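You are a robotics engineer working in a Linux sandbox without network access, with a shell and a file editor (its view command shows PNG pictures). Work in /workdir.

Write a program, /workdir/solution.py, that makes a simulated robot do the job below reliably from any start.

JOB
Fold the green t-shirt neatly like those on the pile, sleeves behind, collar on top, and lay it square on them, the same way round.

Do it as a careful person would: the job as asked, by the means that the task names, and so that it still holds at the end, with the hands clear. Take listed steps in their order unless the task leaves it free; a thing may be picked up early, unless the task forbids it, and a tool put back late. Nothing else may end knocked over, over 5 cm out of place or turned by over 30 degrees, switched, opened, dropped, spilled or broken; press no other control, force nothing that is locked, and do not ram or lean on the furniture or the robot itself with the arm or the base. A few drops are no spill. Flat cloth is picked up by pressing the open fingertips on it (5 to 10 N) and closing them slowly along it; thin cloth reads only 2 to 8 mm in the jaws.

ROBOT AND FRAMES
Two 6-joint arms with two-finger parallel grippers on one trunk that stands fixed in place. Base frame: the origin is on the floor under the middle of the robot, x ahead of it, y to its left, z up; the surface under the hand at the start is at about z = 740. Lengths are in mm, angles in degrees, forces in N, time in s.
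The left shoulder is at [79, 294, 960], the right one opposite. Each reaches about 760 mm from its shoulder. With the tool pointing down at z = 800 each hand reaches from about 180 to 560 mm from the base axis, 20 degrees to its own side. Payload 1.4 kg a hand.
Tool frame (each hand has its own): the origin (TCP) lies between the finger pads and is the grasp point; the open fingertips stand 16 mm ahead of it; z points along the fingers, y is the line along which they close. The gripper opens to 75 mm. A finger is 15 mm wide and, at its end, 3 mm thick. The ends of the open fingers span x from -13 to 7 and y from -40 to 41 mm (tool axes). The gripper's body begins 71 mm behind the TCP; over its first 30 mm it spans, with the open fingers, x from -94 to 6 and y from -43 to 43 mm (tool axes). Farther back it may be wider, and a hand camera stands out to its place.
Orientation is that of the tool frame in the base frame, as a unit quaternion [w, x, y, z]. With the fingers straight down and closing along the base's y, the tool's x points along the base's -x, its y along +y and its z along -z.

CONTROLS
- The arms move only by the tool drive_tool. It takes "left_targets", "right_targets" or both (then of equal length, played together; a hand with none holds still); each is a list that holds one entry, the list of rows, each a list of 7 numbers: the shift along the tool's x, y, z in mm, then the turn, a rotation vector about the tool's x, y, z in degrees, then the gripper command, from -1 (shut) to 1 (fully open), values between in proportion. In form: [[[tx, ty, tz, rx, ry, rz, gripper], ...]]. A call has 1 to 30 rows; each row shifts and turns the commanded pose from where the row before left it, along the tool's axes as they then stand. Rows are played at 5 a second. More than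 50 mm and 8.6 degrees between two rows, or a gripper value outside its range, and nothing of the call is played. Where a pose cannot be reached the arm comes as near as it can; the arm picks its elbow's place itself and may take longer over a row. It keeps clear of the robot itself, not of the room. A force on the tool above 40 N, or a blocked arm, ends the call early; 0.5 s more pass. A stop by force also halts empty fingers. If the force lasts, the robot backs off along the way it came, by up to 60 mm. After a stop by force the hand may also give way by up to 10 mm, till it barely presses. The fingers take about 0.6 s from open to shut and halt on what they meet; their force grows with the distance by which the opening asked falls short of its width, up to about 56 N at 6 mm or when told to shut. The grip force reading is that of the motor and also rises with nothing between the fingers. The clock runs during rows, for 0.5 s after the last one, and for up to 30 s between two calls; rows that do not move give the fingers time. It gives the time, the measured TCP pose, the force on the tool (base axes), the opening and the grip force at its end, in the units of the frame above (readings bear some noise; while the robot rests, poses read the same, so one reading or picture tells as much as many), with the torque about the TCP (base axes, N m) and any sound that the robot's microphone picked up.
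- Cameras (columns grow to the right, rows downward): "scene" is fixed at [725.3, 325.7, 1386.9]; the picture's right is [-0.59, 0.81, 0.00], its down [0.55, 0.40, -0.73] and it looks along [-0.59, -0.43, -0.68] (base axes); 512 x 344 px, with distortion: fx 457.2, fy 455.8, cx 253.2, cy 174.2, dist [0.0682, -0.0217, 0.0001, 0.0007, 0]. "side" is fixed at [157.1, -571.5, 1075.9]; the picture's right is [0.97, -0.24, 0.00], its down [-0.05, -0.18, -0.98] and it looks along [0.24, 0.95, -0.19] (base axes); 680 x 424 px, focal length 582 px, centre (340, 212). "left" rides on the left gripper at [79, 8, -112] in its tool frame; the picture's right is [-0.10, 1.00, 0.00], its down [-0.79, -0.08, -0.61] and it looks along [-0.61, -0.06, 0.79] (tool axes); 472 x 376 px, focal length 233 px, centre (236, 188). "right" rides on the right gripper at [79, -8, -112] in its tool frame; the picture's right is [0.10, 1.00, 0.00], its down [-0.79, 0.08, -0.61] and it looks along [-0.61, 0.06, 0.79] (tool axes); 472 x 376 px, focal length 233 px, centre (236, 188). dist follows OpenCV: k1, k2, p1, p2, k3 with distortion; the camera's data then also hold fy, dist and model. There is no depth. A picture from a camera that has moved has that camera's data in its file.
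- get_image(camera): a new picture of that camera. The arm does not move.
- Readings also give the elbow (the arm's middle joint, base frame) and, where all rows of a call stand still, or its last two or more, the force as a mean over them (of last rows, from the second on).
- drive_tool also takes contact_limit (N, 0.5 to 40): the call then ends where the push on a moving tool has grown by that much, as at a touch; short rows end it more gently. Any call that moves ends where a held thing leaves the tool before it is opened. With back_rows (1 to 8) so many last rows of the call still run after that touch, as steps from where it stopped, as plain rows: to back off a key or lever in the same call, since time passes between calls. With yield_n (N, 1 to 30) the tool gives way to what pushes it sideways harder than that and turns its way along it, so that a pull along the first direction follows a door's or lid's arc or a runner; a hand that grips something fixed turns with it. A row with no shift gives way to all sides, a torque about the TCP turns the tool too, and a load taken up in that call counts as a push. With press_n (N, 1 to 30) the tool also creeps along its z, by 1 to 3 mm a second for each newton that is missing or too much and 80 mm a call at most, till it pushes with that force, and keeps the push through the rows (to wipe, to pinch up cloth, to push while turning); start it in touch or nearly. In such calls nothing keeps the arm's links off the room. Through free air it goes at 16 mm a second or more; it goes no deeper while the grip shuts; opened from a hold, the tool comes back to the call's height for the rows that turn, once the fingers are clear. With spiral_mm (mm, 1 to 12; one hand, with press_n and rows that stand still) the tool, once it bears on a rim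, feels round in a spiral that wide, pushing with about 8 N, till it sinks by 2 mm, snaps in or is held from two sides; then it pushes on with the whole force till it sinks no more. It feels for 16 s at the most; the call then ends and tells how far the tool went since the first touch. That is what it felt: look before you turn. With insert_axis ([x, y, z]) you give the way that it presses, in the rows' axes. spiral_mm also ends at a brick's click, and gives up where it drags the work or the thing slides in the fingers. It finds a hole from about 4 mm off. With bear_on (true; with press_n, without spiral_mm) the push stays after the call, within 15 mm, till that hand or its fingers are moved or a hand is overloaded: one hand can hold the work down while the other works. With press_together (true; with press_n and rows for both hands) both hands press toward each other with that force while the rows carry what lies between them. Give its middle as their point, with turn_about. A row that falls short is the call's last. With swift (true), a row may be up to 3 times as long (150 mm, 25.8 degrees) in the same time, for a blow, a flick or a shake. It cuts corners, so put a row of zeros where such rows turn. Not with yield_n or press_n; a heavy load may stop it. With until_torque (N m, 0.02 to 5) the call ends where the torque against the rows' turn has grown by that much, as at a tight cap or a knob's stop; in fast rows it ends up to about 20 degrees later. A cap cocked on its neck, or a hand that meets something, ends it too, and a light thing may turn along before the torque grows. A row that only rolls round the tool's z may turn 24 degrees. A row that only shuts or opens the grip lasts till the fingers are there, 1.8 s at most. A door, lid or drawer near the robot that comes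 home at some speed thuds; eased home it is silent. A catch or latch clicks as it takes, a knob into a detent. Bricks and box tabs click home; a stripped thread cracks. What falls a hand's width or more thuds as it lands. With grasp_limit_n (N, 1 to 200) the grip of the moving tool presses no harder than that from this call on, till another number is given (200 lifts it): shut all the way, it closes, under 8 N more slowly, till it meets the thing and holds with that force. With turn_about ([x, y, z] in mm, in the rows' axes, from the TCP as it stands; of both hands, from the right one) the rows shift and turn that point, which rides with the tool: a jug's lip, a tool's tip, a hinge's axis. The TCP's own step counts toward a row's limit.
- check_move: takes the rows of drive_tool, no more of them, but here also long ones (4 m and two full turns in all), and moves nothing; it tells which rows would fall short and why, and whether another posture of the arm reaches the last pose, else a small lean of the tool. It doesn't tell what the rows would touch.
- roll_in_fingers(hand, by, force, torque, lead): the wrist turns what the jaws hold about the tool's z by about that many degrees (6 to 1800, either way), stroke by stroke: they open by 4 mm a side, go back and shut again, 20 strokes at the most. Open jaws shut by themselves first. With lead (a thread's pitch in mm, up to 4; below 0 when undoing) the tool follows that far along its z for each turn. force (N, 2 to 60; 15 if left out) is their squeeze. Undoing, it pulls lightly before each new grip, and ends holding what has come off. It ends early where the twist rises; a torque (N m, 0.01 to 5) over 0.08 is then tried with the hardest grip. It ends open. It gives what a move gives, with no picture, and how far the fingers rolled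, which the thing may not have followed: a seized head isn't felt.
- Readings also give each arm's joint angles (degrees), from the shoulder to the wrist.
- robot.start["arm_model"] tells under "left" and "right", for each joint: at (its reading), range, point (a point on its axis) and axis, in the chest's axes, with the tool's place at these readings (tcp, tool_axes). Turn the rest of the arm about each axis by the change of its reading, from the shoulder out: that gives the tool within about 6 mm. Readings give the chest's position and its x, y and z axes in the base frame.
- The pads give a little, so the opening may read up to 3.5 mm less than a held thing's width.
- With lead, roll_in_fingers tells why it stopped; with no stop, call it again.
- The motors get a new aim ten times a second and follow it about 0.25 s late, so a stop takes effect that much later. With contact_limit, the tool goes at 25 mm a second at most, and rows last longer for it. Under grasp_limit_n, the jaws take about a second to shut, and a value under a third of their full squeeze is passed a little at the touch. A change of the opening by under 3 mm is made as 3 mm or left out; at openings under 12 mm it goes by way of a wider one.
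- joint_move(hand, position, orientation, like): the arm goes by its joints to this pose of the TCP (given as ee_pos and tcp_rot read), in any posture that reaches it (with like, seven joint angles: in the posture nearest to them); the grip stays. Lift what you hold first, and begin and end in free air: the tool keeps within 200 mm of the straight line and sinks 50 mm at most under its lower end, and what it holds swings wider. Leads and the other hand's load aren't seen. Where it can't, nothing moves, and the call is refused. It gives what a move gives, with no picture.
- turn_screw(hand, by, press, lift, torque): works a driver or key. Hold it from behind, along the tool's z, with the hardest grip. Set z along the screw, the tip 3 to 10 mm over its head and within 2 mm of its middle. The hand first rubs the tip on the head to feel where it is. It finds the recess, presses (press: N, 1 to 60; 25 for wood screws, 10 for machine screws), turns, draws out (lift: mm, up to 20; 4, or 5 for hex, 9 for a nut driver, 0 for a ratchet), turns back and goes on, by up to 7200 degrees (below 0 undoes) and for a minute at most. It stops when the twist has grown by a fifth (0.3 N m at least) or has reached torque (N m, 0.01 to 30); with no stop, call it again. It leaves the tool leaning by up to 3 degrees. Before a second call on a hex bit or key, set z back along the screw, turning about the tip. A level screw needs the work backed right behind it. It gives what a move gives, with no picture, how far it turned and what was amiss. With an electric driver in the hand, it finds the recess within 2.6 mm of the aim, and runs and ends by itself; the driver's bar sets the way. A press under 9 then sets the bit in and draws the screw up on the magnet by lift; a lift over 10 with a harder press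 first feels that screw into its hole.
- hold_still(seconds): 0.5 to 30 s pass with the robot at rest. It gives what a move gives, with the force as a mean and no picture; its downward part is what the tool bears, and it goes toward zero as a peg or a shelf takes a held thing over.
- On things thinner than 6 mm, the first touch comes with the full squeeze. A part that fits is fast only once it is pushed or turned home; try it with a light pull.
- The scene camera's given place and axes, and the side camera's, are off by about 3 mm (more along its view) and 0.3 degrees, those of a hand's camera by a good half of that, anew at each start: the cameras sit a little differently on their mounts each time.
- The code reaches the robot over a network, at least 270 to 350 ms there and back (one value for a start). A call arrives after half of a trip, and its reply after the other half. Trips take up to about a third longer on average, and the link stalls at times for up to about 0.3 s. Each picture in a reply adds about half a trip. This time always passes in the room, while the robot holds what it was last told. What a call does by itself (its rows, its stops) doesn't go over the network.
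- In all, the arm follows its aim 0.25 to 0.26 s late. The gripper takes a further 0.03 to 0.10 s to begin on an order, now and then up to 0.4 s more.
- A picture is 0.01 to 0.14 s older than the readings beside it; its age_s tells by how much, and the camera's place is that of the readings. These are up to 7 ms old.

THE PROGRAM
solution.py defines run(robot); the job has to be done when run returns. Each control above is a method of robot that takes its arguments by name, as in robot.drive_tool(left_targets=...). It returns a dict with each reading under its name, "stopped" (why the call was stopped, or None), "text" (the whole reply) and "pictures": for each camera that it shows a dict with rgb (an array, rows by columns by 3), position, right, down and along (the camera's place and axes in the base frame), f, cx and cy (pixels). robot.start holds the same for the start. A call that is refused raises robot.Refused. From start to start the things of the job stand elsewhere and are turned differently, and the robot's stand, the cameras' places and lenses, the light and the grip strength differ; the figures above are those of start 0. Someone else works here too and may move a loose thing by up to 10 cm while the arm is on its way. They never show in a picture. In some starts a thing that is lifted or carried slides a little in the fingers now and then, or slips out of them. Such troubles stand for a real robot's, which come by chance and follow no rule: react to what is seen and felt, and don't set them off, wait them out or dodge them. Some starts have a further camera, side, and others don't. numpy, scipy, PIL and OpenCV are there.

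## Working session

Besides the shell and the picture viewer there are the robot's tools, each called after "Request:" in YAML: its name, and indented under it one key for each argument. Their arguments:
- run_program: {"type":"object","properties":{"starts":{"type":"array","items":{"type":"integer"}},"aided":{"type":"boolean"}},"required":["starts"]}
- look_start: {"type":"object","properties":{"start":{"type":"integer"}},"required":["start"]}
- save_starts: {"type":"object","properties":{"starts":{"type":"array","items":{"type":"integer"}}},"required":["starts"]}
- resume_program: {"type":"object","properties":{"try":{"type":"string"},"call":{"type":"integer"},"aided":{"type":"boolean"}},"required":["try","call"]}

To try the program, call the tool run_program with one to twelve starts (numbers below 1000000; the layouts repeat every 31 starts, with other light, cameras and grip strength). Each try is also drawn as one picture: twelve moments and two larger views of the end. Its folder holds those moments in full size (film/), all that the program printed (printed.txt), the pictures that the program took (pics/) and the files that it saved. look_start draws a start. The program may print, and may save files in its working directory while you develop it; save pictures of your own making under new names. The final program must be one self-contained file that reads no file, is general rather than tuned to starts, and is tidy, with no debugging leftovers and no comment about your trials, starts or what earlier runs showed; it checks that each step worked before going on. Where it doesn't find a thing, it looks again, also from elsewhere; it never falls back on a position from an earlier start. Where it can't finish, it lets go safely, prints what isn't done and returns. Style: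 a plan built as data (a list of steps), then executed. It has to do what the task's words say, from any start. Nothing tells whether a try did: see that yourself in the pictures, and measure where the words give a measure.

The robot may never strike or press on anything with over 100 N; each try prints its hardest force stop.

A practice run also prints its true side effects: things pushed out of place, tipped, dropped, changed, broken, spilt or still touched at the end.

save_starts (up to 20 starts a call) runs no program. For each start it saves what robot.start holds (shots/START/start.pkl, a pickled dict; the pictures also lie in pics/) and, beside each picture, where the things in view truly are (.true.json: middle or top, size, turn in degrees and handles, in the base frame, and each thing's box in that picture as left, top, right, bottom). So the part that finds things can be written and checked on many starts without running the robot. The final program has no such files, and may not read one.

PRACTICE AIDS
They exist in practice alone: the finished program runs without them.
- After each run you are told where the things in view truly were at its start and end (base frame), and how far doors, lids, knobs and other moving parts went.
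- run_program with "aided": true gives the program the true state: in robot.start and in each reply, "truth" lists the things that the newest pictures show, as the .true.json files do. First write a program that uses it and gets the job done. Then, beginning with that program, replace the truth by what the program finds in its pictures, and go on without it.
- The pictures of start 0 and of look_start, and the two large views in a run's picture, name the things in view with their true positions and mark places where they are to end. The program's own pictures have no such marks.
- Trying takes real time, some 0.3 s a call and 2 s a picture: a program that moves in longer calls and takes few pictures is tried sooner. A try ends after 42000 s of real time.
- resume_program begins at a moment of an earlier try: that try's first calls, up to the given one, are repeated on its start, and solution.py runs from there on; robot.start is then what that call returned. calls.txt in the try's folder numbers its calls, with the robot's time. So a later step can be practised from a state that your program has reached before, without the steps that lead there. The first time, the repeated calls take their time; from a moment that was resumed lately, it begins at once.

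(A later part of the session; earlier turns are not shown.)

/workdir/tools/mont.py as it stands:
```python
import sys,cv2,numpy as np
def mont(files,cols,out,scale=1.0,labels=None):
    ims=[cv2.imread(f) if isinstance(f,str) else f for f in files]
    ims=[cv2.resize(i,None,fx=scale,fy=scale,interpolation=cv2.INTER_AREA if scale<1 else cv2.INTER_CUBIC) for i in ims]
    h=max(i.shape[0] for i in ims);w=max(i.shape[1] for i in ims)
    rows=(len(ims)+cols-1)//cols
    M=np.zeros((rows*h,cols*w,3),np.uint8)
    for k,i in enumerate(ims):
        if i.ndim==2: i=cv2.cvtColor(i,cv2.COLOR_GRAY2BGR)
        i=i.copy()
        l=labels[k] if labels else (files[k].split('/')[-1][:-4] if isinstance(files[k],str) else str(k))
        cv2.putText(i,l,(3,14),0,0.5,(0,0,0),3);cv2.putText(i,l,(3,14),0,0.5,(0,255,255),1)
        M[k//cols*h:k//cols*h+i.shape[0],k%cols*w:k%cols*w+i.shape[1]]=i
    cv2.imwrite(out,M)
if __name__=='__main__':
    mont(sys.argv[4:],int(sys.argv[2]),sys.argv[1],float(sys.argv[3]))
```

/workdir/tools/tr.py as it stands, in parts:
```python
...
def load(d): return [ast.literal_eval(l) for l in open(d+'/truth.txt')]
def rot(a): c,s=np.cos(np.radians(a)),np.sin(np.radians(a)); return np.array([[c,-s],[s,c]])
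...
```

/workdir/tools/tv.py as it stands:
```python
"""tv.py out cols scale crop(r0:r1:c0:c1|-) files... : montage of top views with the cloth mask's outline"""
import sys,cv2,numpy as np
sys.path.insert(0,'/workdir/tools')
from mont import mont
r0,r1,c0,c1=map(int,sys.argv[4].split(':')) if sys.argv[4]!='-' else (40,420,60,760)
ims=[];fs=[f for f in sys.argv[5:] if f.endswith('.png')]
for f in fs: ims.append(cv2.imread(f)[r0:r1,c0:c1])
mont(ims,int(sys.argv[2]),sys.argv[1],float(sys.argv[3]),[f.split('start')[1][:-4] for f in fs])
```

View /workdir/v/m.png

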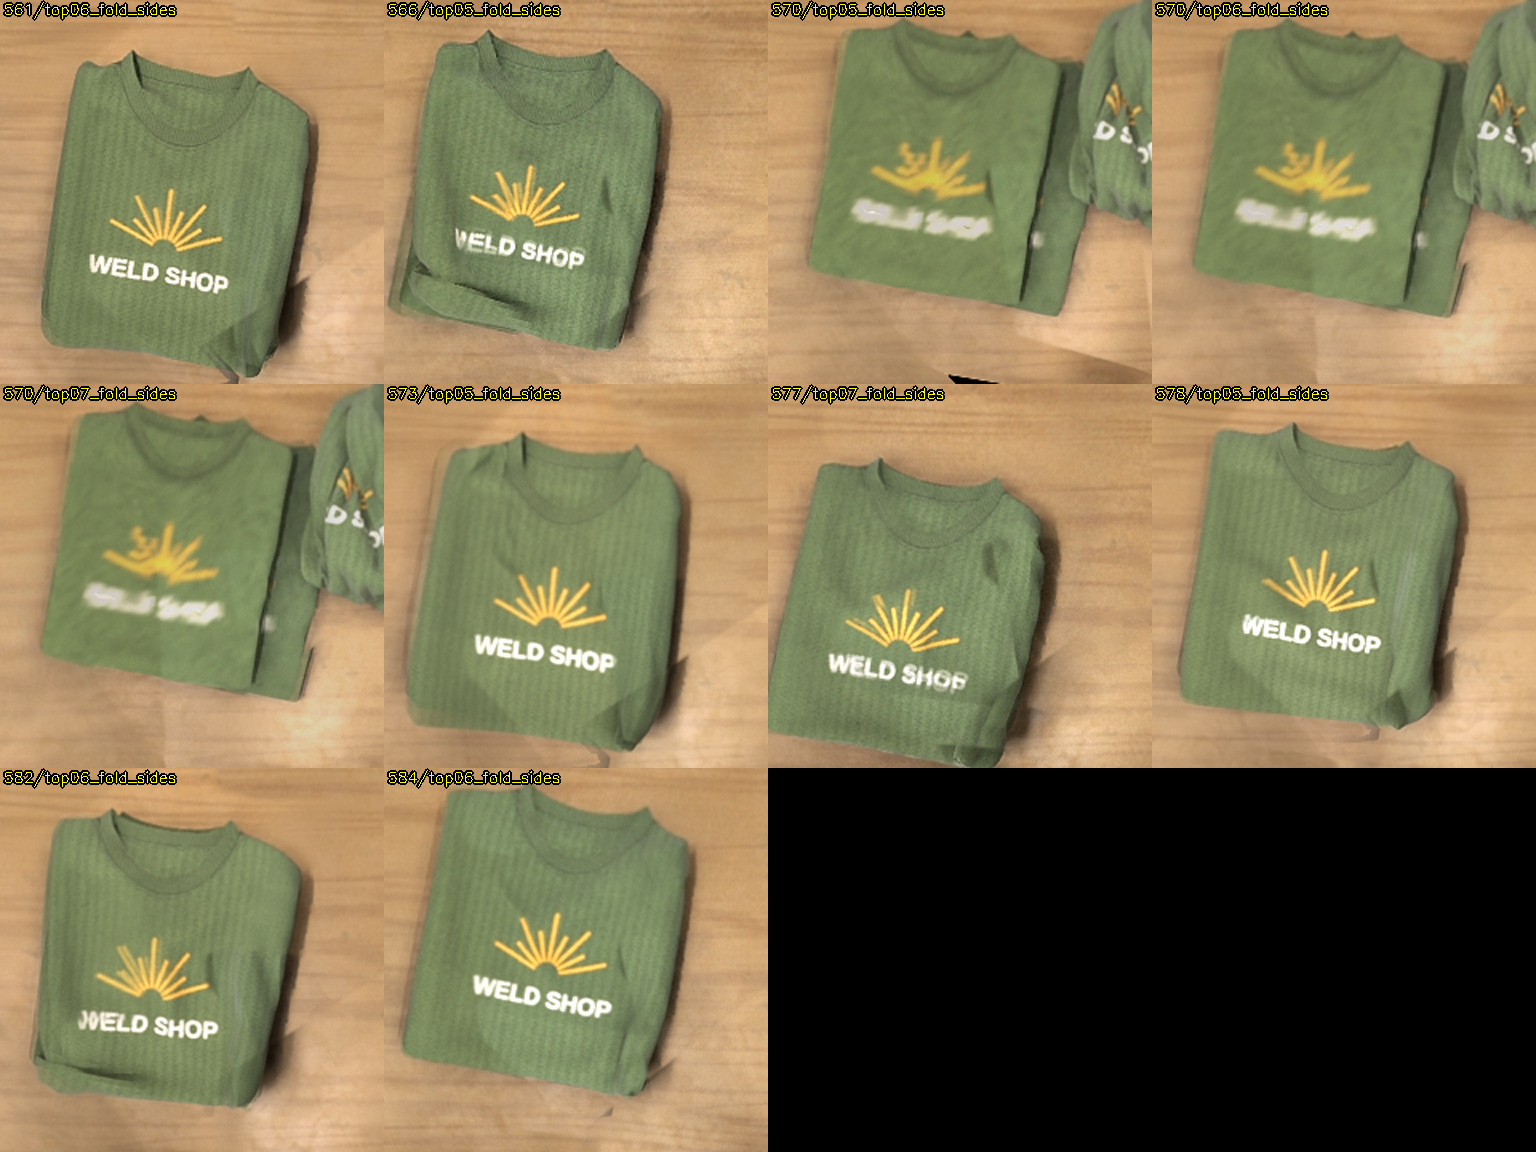

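View /workdir/v/m2.png

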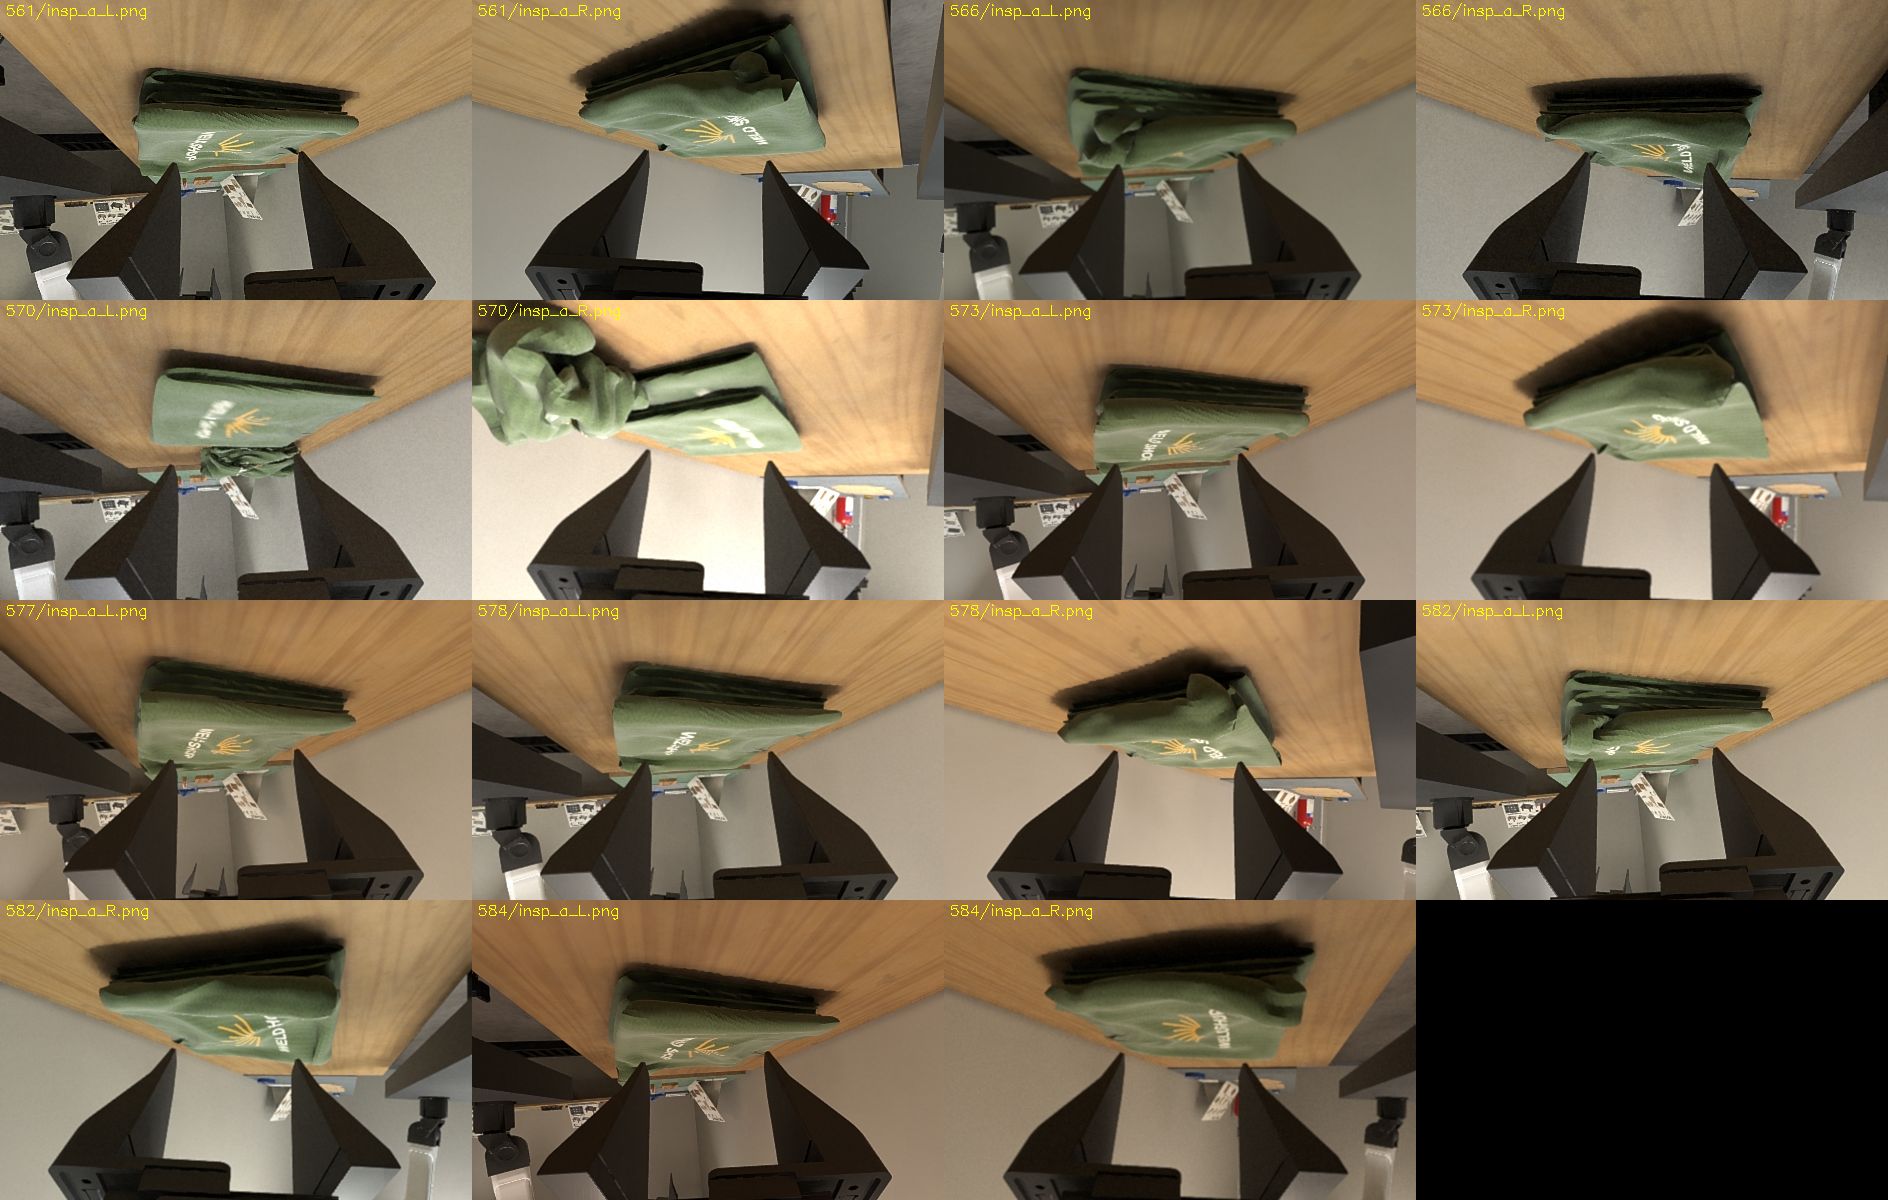

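```bash
cd /workdir; sed -n '/== fold_sides/,/see_stack/p' runs/037_start570/log.txt | cut -c1-330 | head -50; grep -n -B3 -A1 "passed its limit" runs/037_*/log.txt | cut -c1-300 | sed 's/runs.037_start//'
```

```text
== fold_sides
pile [494, -216] 78 L336 W329 neck-20 fill0.99
c161 214s r2 n5     
c162 216s r1 n6     
shirt [385, 321] -22.5 n1 sides [245.0, 228.0] back [99.0, 101.0, 96.0] front [215.0, 259.0, 260.0, 251.0, 227.0]
c164 217s r1 n1     
c165 219s r1 n4      | l [255, 211, 865] l9 e[1, -4, 5] F[1, 0, 2] g74.6
c167 221s r6 n3      | l [255, 210, 774] l9 e[0, -4, 4] F[0, 0, 3] g74.6
c168 224s r53 n11      | l [253, 214, 761] l10 e[-1, -4, 8] F[0, -1, 7] g7.3
pinched [('left', [251, 216], -22, [-1, -1], 7.3)]
c169 226s r42 n6      | l [256, 223, 768] l34 e[1, 0, -1] F[-2, -2, 1] g6.6
c170 229s r55 n9      | r [486, 112, 863] l39 e[2, -3, 6] F[5, 5, 2] g74.9
c171 230s r30 n3      | r [488, 111, 775] l39 e[4, -5, 6] F[-1, -2, 2] g74.9
c172 234s r65 n11      | r [492, 129, 764] l41 e[11, 9, 19] F[-8, -10, 4] g6.6
pinched [('right', [495, 115], -7, [8, 13], 6.6)]
c173 236s r46 n6      | l [293, 251, 941] l29 e[-3, -3, -8] F[-4, -2, -2] g6.6 | r [514, 123, 925] l46 e[-3, 1, -21] F[-6, -6, -4] g6.6
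c174 237s r22 n1      | l [292, 256, 946] l28 e[6, -3, -3] F[6, 0, 1] g6.6 | r [520, 124, 936] l47 e[-5, 7, -9] F[-5, -4, -4] g6.6
c175 238s r21 n1      | l [285, 260, 946] l28 e[8, -4, -3] F[7, -1, 0] g6.6 | r [523, 124, 942] l47 e[-13, 13, -4] F[-8, -5, -2] g6.6
# span 283
c176 245s r152 n35 ['left hand out of reach, approached as far as the arm can: row 30 (row 30: the arm would meet the other arm; short by 22.0 mm and 0', 'right hand out of reach, approached as far as the arm can: row 30 (row 30: the arm would meet the other arm; short by 8.0 mm and 3', 'the right forearm leant on something, up 
c179 248s r37 n48 ['left hand out of reach, approached as far as the arm can: row 1 (row 1: the arm would meet the other arm; short by 8.0 mm and 3.0 ', 'the right forearm leant on something, up to 7 N'] NEAR 119    | l [365, -348, 1233] l92 e[133, -22, 160] F[3, 0, 1] g4.3 | r [620, -454, 1263] l92 e[297, -378, 180] F[-18, 7, -
c182 250s r42 n40 ['right hand out of reach, approached as far as the arm can: row 1 (row 1: the arm would meet the other arm; short by 21.0 mm and 6.', 'the right forearm leant on something, up to 6 N'] NEAR 113 SLACK -2   | l [374, -345, 1216] l91 e[-142, -32, 433] F[11, -16, 4] g4.3 | r [622, -452, 1264] l92 e[-11, -318, 450]
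c185 254s r51 n6  NEAR 121    | l [354, -341, 1226] l86 e[-15, -9, -9] F[-1, 4, -3] g30.4 | r [623, -465, 1299] l92 e[9, -18, 10] F[-2, 2, -1] g30.0
c186 255s r10 n8 ['right hand out of reach, approached as far as the arm can: row 3 (row 3: the arm would meet the other arm; short by 21.0 mm and 8.'] NEAR 141   
c188 257s r1 n5     
c190 260s r1 n7     
c193 262s r1 n3     
c196 265s r1 n3     
c199 267s r1 n3     
pile [494, -216] 78 L336 W329 neck-20 fill0.99
shirt [425, -172] -8.7 n2 sides [189.0, 132.0] back [91.0, 88.0, 0.0] front [221.0, 243.0, 233.0, 234.0, 0.0]
# see_stack Again the shirt does not lie square on the pile
561/log.txt-203-c261 367s r1 n2     
561/log.txt-204-c262 370s r2 n11      | r [474, -124, 900] l26 e[-1, -1, 4] F[0, -1, 0] g7.8
561/log.txt-205-c263 372s r1 n5      | r [477, -120, 770] l26 e[2, 4, 8] F[1, 1, 2] g7.8
561/log.txt:206:c264 373s r1 n6 ['stopped in row 3 (right hand): the force on the tool passed its limit at 40 N (the readings are from after the stop); the commande']     | r [473, -141, 762] l26 e[-6, 104, 0] F[-3, -2, 1] g7.8
561/log.txt-207-c265 374s r1 n1      | r [483, -100, 774] l26 e[2, 2, 4] F[-9, -8, 2] g7.8
--
561/log.txt-231-c305 422s r1 n2     
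561/log.txt-232-c306 425s r2 n10      | r [357, -156, 901] l21 e[0, 3, 5] F[2, 2, 3] g75.1
561/log.txt-233-c307 427s r1 n5      | r [358, -153, 768] l21 e[1, 6, 5] F[-3, -2, 3] g75.1
561/log.txt:234:c308 430s r20 n10 ['stopped in row 10 (right hand): the force on the tool passed its limit at 40 N (the readings are from after the stop); the command']     | r [304, -261, 763] l18 e[27, 58, -1] F[-2, -1, 0] g75.1
561/log.txt-235-c309 431s r1 n1      | r [301, -222, 774] l18 e[3, -1, 3] F[-2, -4, 2] g75.1
--
566/log.txt-186-c237 354s r1 n2     
566/log.txt-187-c238 358s r2 n11      | r [451, -121, 899] l24 e[0, 1, 3] F[-8, -8, -1] g74.9
566/log.txt-188-c239 360s r1 n5      | r [456, -120, 770] l21 e[3, 2, 7] F[-2, 0, 2] g74.9
566/log.txt:189:c240 361s r1 n6 ['stopped in row 2 (right hand): the force on the tool passed its limit at 40 N (the readings are from after the stop); the commande']     | r [451, -130, 760] l22 e[16, 143, -3] F[-6, -4, 1] g74.9
566/log.txt-190-c241 362s r1 n1      | r [457, -89, 773] l21 e[5, 1, 6] F[-2, -2, 0] g74.9
--
573/log.txt-199-c257 367s r1 n2     
573/log.txt-200-c258 370s r2 n10      | r [385, -145, 899] l21 e[2, 1, 3] F[0, 0, 2] g75.1
573/log.txt-201-c259 372s r1 n5      | r [386, -144, 766] l21 e[3, 2, 3] F[-4, -3, 3] g75.1
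573/log.txt:202:c260 374s r27 n6 ['stopped in row 6 (right hand): the force on the tool passed its limit at 40 N (the readings are from after the stop); the commande']     | r [348, -224, 763] l17 e[27, 54, 0] F[-4, -3, 0] g75.1
573/log.txt-203-c261 375s r5 n1      | r [348, -183, 775] l18 e[3, 0, 4] F[-5, -4, 2] g75.1
--
578/log.txt-185-c235 343s r1 n2     
578/log.txt-186-c236 346s r2 n11      | r [468, -153, 899] l24 e[-1, -1, 4] F[-8, -8, -1] g75.0
578/log.txt-187-c237 348s r1 n5      | r [473, -149, 772] l21 e[2, 3, 9] F[-2, 0, 1] g75.0
578/log.txt:188:c238 349s r9 n6 ['stopped in row 4 (right hand): the force on the tool passed its limit at 40 N (the readings are from after the stop); the commande']     | r [470, -183, 760] l21 e[-3, 113, -3] F[-5, -3, 1] g75.0
578/log.txt-189-c239 350s r13 n1      | r [475, -145, 772] l21 e[2, -2, 4] F[-9, -6, 2] g75.0
--
584/log.txt-188-c239 336s r1 n1     
584/log.txt-189-c240 340s r2 n11      | l [512, 21, 893] l45 e[-5, 6, -1] F[-15, 3, -2] g74.5
584/log.txt-190-c241 342s r1 n6   SLACK -1   | l [520, 14, 762] l46 e[4, -1, 10] F[1, 0, 3] g74.5
584/log.txt:191:c242 343s r12 n9 ['stopped in row 4 (left hand): the force on the tool passed its limit at 40 N (the readings are from after the stop); the commanded']  SLACK -1   | l [517, -14, 764] l46 e[35, 149, 12] F[0, 0, 0] g74.5
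584/log.txt-192-c243 344s r17 n1      | l [522, 26, 763] l45 e[1, 0, -9] F[11, -3, -5] g74.5
--
584/log.txt-216-c283 392s r1 n2     
584/log.txt-217-c284 396s r2 n11      | r [509, -115, 897] l25 e[-1, -1, 0] F[-11, -10, -2] g7.8
584/log.txt-218-c285 398s r1 n5      | r [511, -110, 766] l25 e[1, 4, 4] F[0, 0, 2] g7.8
584/log.txt:219:c286 399s r4 n10 ['stopped in row 4 (right hand): the force on the tool passed its limit at 40 N (the readings are from after the stop); the commande']     | r [507, -152, 759] l25 e[-8, 168, -4] F[-1, 0, 1] g7.8
584/log.txt-220-c287 400s r2 n1      | r [518, -110, 769] l25 e[2, 3, 3] F[-7, -5, 1] g7.8
--
584/log.txt-230-c305 420s r1 n2     
584/log.txt-231-c306 423s r2 n11      | r [511, -114, 900] l26 e[0, 0, 3] F[-10, -8, -2] g6.7
584/log.txt-232-c307 425s r1 n5      | r [513, -112, 770] l26 e[2, 2, 8] F[-4, -4, 1] g6.7
584/log.txt:233:c308 426s r1 n10 ['stopped in row 4 (right hand): the force on the tool passed its limit at 40 N (the readings are from after the stop); the commande']     | r [506, -141, 759] l26 e[-10, 179, -3] F[-6, -4, 0] g6.7
584/log.txt-234-c309 427s r1 n1      | r [516, -102, 769] l26 e[2, 0, 2] F[-10, -8, 1] g6.7
```

```bash
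cd /workdir; python3 tools/tv.py v/m.png 4 0.8 90:400:80:660 runs/037_*/top*_fetch_pile.png; for d in runs/037_*; do echo == $d; sed -n '/== return_pile/,$p' $d/log.txt | awk '/^push/{print; n=0; f=1; next} /^pile/{print; f=0} f&&/\|/{n++; if(n>=2&&n<=4) print}' | sed -E 's/\[.stopped in row ([0-9]+)[^]]*\]/STOP\1/' | cut -c1-130 | awk '/^push/{printf "%s ",$0; k=0; next} /^pile/{printf "\n%s %s %s %s > ", $1,$2,$3,$4; next} {k++; if(k<=2){s=$0; sub(/^c[0-9]+ [0-9]+s r[0-9]+ n[0-9]+ */,"",s); sub(/ g[0-9.]+$/,"",s); printf "%s ", s}}'; echo; done | sed 's/ home.* -\?[0-9]* |/ |/' | cut -c1-250
```

```text
== runs/037_start561

pile [439, -200] -9 > push left 1.0 e 0 to [421, -319] -9 | l [473, -2, 760] l46 e[4, 1, 8] F[1, 0, 1] | l [451, -162, 757] l45 e[7, 10, 5] F[-9, 10, 2] 
pile [431, -314] -6 > push right -0.8 e 30 to [421, -377] -12 | r [473, -141, 762] l26 e[-6, 104, 0] F[-3, -2, 1] 
pile [431, -314] -6 > push right -0.8 e 30 to [421, -377] -12 | r [477, -116, 769] l26 e[1, 7, 7] F[0, -1, 2] | r [479, -230, 762] l26 e[3, 11, 0] F[7, 4, -1] 
pile [420, -378] -16 > push right 1.0 e -120 to [416, -441] 8 | r [304, -261, 763] l18 e[27, 58, -1] F[-2, -1, 0] 
pile [415, -415] 4 > push left 1.0 e -120 to [419, -439] 13 | l [281, -231, 766] l47 e[-1, -6, 14] F[-3, 4, 3] | l [275, -324, 774] l47 e[6, -3, 22] F[-5, 18, 5] 
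pile [424, -441] 16 > 
pile [424, -441] 16 > 
== runs/037_start566

pile [467, -164] -9 > push left 1.0 e 0 to [445, -313] -9 | l [502, 32, 760] l45 e[5, 0, 8] F[0, 0, 4] | l [479, -160, 764] l46 e[12, 6, 13] F[-12, 10, 3] 
pile [448, -315] -4 > push right 1.0 e -10 to [444, -414] -1 | r [451, -130, 760] l22 e[16, 143, -3] F[-6, -4, 1] 
pile [449, -314] -4 > push right 1.0 e -10 to [444, -414] -1 | r [455, -120, 771] l22 e[2, 2, 8] F[-3, -2, 2] | r [438, -263, 759] l21 e[2, 9, -3] F[7, 5, -3] 
pile [444, -419] 0 > push right 1.0 e -50 to [451, -488] 11 | r [396, -224, 767] l21 e[4, 3, 5] F[-2, 0, 3] | r [373, -350, 759] l20 e[-1, 9, -4] F[4, 4, -3] 
pile [450, -493] 14 > push right 1.0 e -80 to [455, -509] 18 | r [330, -324, 766] l21 e[3, 2, 3] F[1, 0, 4] | r [331, -392, 759] l20 e[-3, 5, -4] F[3, 2, -3] 
pile [456, -515] 22 > 
pile [456, -515] 22 > 
== runs/037_start570

pile [494, -216] 78 > 
pile [494, -216] 78 > 
pile [494, -216] 78 > 
pile [494, -216] 78 > 
== runs/037_start573

pile [446, -186] -8 > push left 1.0 e -30 to [442, -319] 5 | l [445, 17, 757] l45 e[2, 1, 4] F[0, -1, 3] | l [413, -165, 766] l46 e[13, 7, 14] F[-7, 12, 8] 
pile [464, -319] 9 > push right -0.8 e 120 to [464, -362] -8 | r [549, -108, 767] l34 e[3, 1, 6] F[1, 0, 1] | r [599, -226, 763] l34 e[3, 9, 3] F[-12, -5, 2] 
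pile [456, -362] -13 > push right 1.0 e -120 to [453, -410] 5 | r [348, -224, 763] l17 e[27, 54, 0] F[-4, -3, 0] 
pile [463, -396] -1 > 
pile [463, -396] -1 > 
== runs/037_start577

pile [420, -159] -13 > push left 1.0 e 30 to [400, -228] -20 | l [498, 30, 760] l45 e[5, 2, 8] F[4, -2, 1] | l [486, -90, 758] l45 e[8, 8, 6] F[-10, 9, 3] 
pile [405, -233] -19 > push left 1.0 e -40 to [388, -301] -10 | l [435, -32, 760] l45 e[4, -1, 8] F[0, 0, 3] | l [381, -142, 757] l45 e[7, 6, 5] F[2, 1, 2] 
pile [396, -308] -8 > push right 1.0 e -40 to [391, -348] -3 | r [386, -109, 767] l21 e[2, 2, 4] F[-1, -1, 2] | r [371, -180, 761] l17 e[11, 22, -2] F[4, 9, 2] 
pile [396, -343] -4 > 
pile [396, -343] -4 > 
== runs/037_start578

pile [463, -191] -9 > push left 1.0 e -10 to [445, -340] -5 | l [489, 6, 760] l45 e[4, -2, 8] F[0, -1, 1] | l [453, -182, 761] l45 e[7, 7, 9] F[-1, 4, 1] 
pile [456, -346] -1 > push right 1.0 e 10 to [452, -437] -4 | r [470, -183, 760] l21 e[-3, 113, -3] F[-5, -3, 1] 
pile [456, -348] -1 > push right 1.0 e 10 to [452, -438] -4 | r [470, -150, 770] l22 e[1, 3, 7] F[0, 2, 1] | r [471, -288, 759] l21 e[-1, 7, -3] F[8, 4, -2] 
pile [454, -449] -1 > push right 1.0 e 20 to [452, -497] -4 | r [479, -253, 770] l21 e[1, 3, 8] F[2, 0, 2] | r [481, -347, 759] l21 e[-2, 9, -4] F[6, 4, -2] 
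pile [453, -506] -2 > 
pile [453, -506] -2 > 
== runs/037_start582

pile [463, -183] -8 > push left 1.0 e 10 to [448, -278] -11 | l [502, 17, 762] l45 e[3, 2, 10] F[-4, 1, 3] | l [493, -122, 760] l45 e[8, 10, 8] F[-13, 12, 3] 
pile [456, -272] -9 > push right -0.8 e 20 to [441, -346] -14 | r [499, -80, 768] l34 e[-1, 2, 7] F[1, 1, 1] | r [490, -202, 761] l35 e[1, 6, 0] F[5, 5, -2] 
pile [437, -356] -17 > push right -0.8 e 10 to [425, -394] -18 | r [500, -167, 769] l26 e[1, 4, 7] F[-1, -1, 2] | r [479, -248, 761] l26 e[4, 10, -1] F[4, 5, 0] 
pile [423, -400] -18 > 
pile [423, -400] -18 > 
== runs/037_start584

pile [492, -186] -10 > push left 1.0 e -10 to [474, -316] -6 | l [517, -14, 764] l46 e[35, 149, 12] F[0, 0, 0] 
pile [492, -187] -10 > push left 1.0 e -10 to [475, -317] -6 | l [490, -153, 766] l46 e[10, 11, 14] F[-10, 11, 4] 
pile [486, -310] -2 > push right -0.8 e 20 to [467, -459] -12 | r [507, -152, 759] l25 e[-8, 168, -4] F[-1, 0, 1] 
pile [487, -310] -2 > push right -0.8 e 20 to [468, -459] -12 | r [506, -141, 759] l26 e[-10, 179, -3] F[-6, -4, 0] 
pile [487, -310] -2 > push right -0.8 e 20 to [468, -459] -12 | r [512, -113, 768] l26 e[1, 1, 6] F[-8, -5, 2] | r [520, -306, 759] l26 e[6, 12, -3] F[6, 5, -2] 
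pile [459, -451] -19 > push right 1.0 e -80 to [446, -542] 4 | r [452, -237, 768] l21 e[3, 2, 6] F[0, 0, 2] | r [361, -387, 759] l19 e[4, 13, -4] F[4, 3, -3] 
pile [451, -539] 8 > push right 1.0 e 90 to [452, -587] -6 | r [516, -327, 768] l21 e[3, 5, 6] F[0, 1, 2] | r [562, -438, 773] l21 e[6, 12, 11] F[-2, 2, 1] 
pile [452, -580] -5 > push right 1.0 e -20 to [449, -635] -1 | r [452, -377, 767] l21 e[4, 4, 5] F[0, 1, 1] | r [436, -481, 760] l21 e[4, 7, -3] F[7, 1, -3] 
pile [449, -643] 2 > 
pile [449, -643] 2 > 
```

View /workdir/v/m.png

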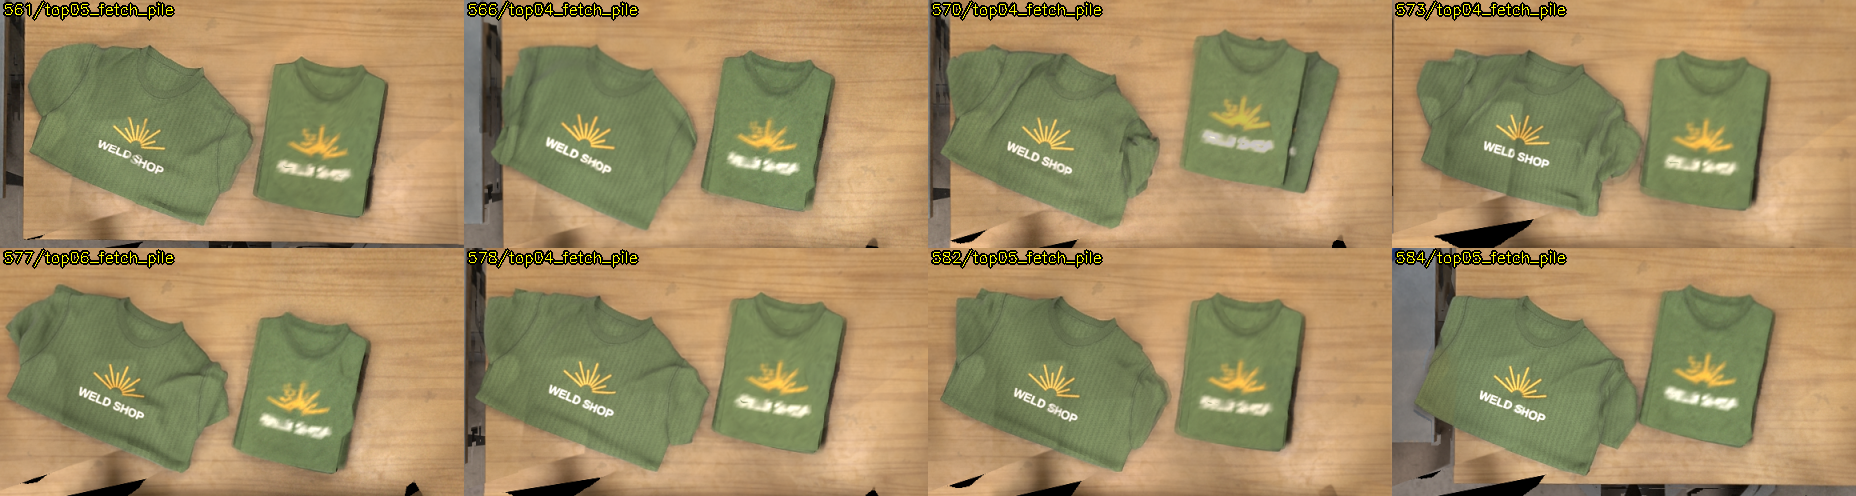

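```bash
cd /workdir; for d in runs/037_start570 runs/037_start584 runs/037_start578 runs/037_start582; do echo == $d;  sed -n '/== fetch_pile/,/CHECKPOINT 7/p' $d/log.txt | grep -E '\||pile \[' | cut -c1-150; done; for d in runs/036_* runs/037_*; do echo -n "$d "; sed -n '/== fetch_pile/,/CHECKPOINT 7/p' $d/log.txt | grep -E '\|' | tail -3 | head -2 | sed 's/.*| r//; s/ g7.*//' | tr '\n' ' '; python3 - $d <<'E'
import sys; sys.path.insert(0,'/workdir/tools')
from tr import *
T=load(sys.argv[1]); cur={}; first=None
for t in T:
    if t[1]=='fold_sides': break
    cur[t[2]]=t[3]
    if 'folded green t-shirt37' in cur and 'folded green t-shirt38' in cur:
        lo,hi=cur['folded green t-shirt37'],cur['folded green t-shirt38']; r=(np.round((np.array(lo['centre'][:2])-hi['centre'][:2])@rot(hi['yaw']+90)).tolist(),lo['yaw']-hi['yaw'])
        first=first or r
print(first,r)
E
done
```

```text
== runs/037_start570
pile [483, -416] -18 L339 W274 neck5 fill0.98
c138 185s r1 n4      | r [479, -419, 900] l0 e[-5, -3, 3] F[-2, 0, 0] g74.9
c140 187s r1 n5      | r [488, -420, 802] l1 e[5, -4, 9] F[1, 0, 2] g74.9
c141 188s r1 n2      | r [489, -420, 794] l1 e[6, -4, 13] F[-1, 0, 6] g74.6
c142 189s r2 n2      | r [489, -420, 793] l1 e[7, -4, 24] F[-4, 0, 9] g74.6
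c143 193s r4 n13      | r [512, -180, 794] l3 e[11, -22, 27] F[-9, -8, 8] g74.2
c144 195s r2 n4      | r [509, -183, 849] l3 e[-3, -3, -13] F[-7, -3, -3] g74.9
c145 197s r2 n9      | r [300, -470, 1034] l9 e[4, 0, -1] F[2, -2, 1] g74.9
pile [494, -216] 78 L336 W329 neck-20 fill0.99
== runs/037_start584
pile [449, -636] -1 L349 W282 neck7 fill0.97
c161 220s r1 n5      | r [448, -636, 903] l15 e[4, -1, 7] F[-11, 11, -3] g75.0
c163 223s r1 n5      | r [448, -638, 802] l10 e[2, -3, 9] F[2, -3, 2] g75.0
c164 224s r1 n2      | r [450, -639, 796] l11 e[3, -3, 15] F[8, -7, 3] g74.8
c165 225s r2 n2      | r [450, -639, 795] l11 e[4, -4, 26] F[6, -6, 8] g74.8
c166 231s r13 n25      | r [477, -182, 792] l14 e[21, -15, 24] F[-4, -5, 9] g74.5
c167 233s r7 n4      | r [476, -183, 857] l14 e[-1, -1, -8] F[2, 0, -2] g75.0
c168 235s r2 n8      | r [290, -470, 1030] l7 e[4, -5, 0] F[3, -2, 4] g75.0
pile [485, -186] -12 L345 W276 neck3 fill0.98
== runs/037_start578
pile [444, -498] -3 L344 W276 neck6 fill0.97
c138 198s r1 n5      | r [439, -495, 902] l0 e[-6, 2, 4] F[1, 0, 0] g74.6
c140 201s r1 n5      | r [447, -499, 802] l1 e[3, -1, 9] F[0, 0, 2] g74.6
c141 203s r1 n2      | r [448, -499, 795] l1 e[4, -1, 14] F[-4, 1, 5] g74.6
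c142 204s r2 n2      | r [448, -500, 793] l1 e[4, -2, 24] F[0, 0, 8] g74.6
c143 209s r7 n19      | r [468, -180, 794] l3 e[9, -22, 27] F[-6, -8, 10] g74.1
c144 210s r2 n4      | r [465, -182, 855] l3 e[-3, -2, -9] F[5, 1, -2] g74.6
c145 213s r2 n8      | r [292, -465, 1032] l9 e[1, -2, -2] F[3, -3, 3] g74.6
pile [468, -187] -11 L346 W274 neck2 fill0.98
== runs/037_start582
pile [426, -393] -17 L344 W278 neck6 fill0.97
c160 218s r1 n5      | r [425, -392, 904] l0 e[-1, 1, 7] F[-6, 1, 0] g75.0
c162 220s r1 n5      | r [427, -393, 801] l0 e[2, 0, 8] F[1, -1, 2] g75.0
c163 222s r1 n2      | r [429, -394, 794] l1 e[3, -1, 13] F[2, 0, 6] g75.0
c164 223s r2 n2      | r [430, -394, 793] l1 e[4, -1, 24] F[-2, 1, 9] g75.0
c165 226s r5 n13      | r [475, -173, 795] l3 e[2, -25, 29] F[-6, -8, 10] g74.4
c166 228s r2 n4      | r [472, -174, 857] l3 e[-2, -1, -6] F[-4, -1, -2] g75.0
c167 230s r2 n9      | r [295, -466, 1036] l11 e[2, -4, 0] F[3, -4, 4] g75.0
pile [470, -180] -7 L347 W275 neck1 fill0.97
runs/036_start541  [448, -215, 793] l4 e[5, -27, 28] F[-3, -8, 12]  [448, -217, 854] l4 e[0, -2, -7] F[-1, 0, -2] ([-0.0, 11.0], -3.0) ([5.0, -1.0], -3.0)
runs/036_start543  [440, -208, 792] l3 e[12, -20, 25] F[-6, -7, 10]  [437, -209, 859] l3 e[-3, -2, -4] F[-4, -1, -3] ([-1.0, 1.0], -3.0) ([4.0, 2.0], -2.0)
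runs/036_start546  [430, -167, 795] l4 e[-3, -29, 30] F[-4, -8, 12]  [430, -170, 854] l5 e[0, -3, -7] F[-1, -1, -3] ([5.0, 5.0], -2.0) ([3.0, 5.0], -3.0)
runs/036_start547 ([5.0, 0.0], -3.0) ([5.0, 0.0], -3.0)
runs/036_start550  [512, -170, 793] l35 e[26, -15, 22] F[-4, -5, 4]  [511, -173, 856] l35 e[-1, -3, -8] F[-1, -1, -3] ([4.0, 12.0], -2.0) ([-0.0, 11.0], -2.0)
runs/036_start551  [477, -184, 795] l3 e[4, -25, 28] F[-7, -8, 9]  [475, -186, 853] l3 e[-2, -3, -10] F[-1, -1, -3] ([0.0, 10.0], -2.0) ([4.0, 2.0], -3.0)
runs/036_start553  [500, -184, 787] l14 e[22, -17, 24] F[-7, -6, 8]  [500, -186, 849] l14 e[1, -2, -11] F[-7, -2, -3] ([5.0, 3.0], -2.0) ([3.0, 4.0], -3.0)
runs/036_start554  [495, -188, 794] l4 e[19, -20, 27] F[-6, -7, 9]  [494, -191, 853] l4 e[-1, -3, -9] F[-2, 0, -3] ([3.0, 7.0], -3.0) ([2.0, 4.0], -2.0)
runs/037_start561  [435, -200, 794] l3 e[6, -22, 27] F[-2, -6, 12]  [433, -200, 855] l3 e[-2, 0, -8] F[-1, -1, -3] ([3.0, 8.0], -3.0) ([4.0, 1.0], -3.0)
runs/037_start566  [450, -157, 792] l3 e[13, -20, 25] F[-3, -5, 7]  [450, -158, 853] l2 e[0, 0, -10] F[-1, 0, -2] ([1.0, 3.0], -2.0) ([4.0, 3.0], -3.0)
runs/037_start570  [512, -180, 794] l3 e[11, -22, 27] F[-9, -8, 8]  [509, -183, 849] l3 e[-3, -3, -13] F[-7, -3, -3] ([-0.0, 11.0], -2.0) ([9.0, -70.0], -5.0)
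runs/037_start573  [448, -181, 795] l3 e[11, -23, 27] F[-5, -7, 11]  [447, -184, 856] l3 e[-1, -4, -9] F[-1, 0, -2] ([4.0, 10.0], -3.0) ([5.0, -1.0], -3.0)
runs/037_start577  [429, -154, 795] l3 e[-4, -26, 30] F[-7, -7, 11]  [428, -154, 854] l4 e[-1, 0, -7] F[-4, -1, -2] ([5.0, 5.0], -2.0) ([3.0, 7.0], -2.0)
runs/037_start578  [468, -180, 794] l3 e[9, -22, 27] F[-6, -8, 10]  [465, -182, 855] l3 e[-3, -2, -9] F[5, 1, -2] ([5.0, 0.0], -3.0) ([3.0, 4.0], -2.0)
runs/037_start582  [475, -173, 795] l3 e[2, -25, 29] F[-6, -8, 10]  [472, -174, 857] l3 e[-2, -1, -6] F[-4, -1, -2] ([0.0, 10.0], -2.0) ([5.0, -0.0], -2.0)
runs/037_start584  [477, -182, 792] l14 e[21, -15, 24] F[-4, -5, 9]  [476, -183, 857] l14 e[-1, -1, -8] F[2, 0, -2] ([5.0, 3.0], -2.0) ([3.0, 4.0], -3.0)
```

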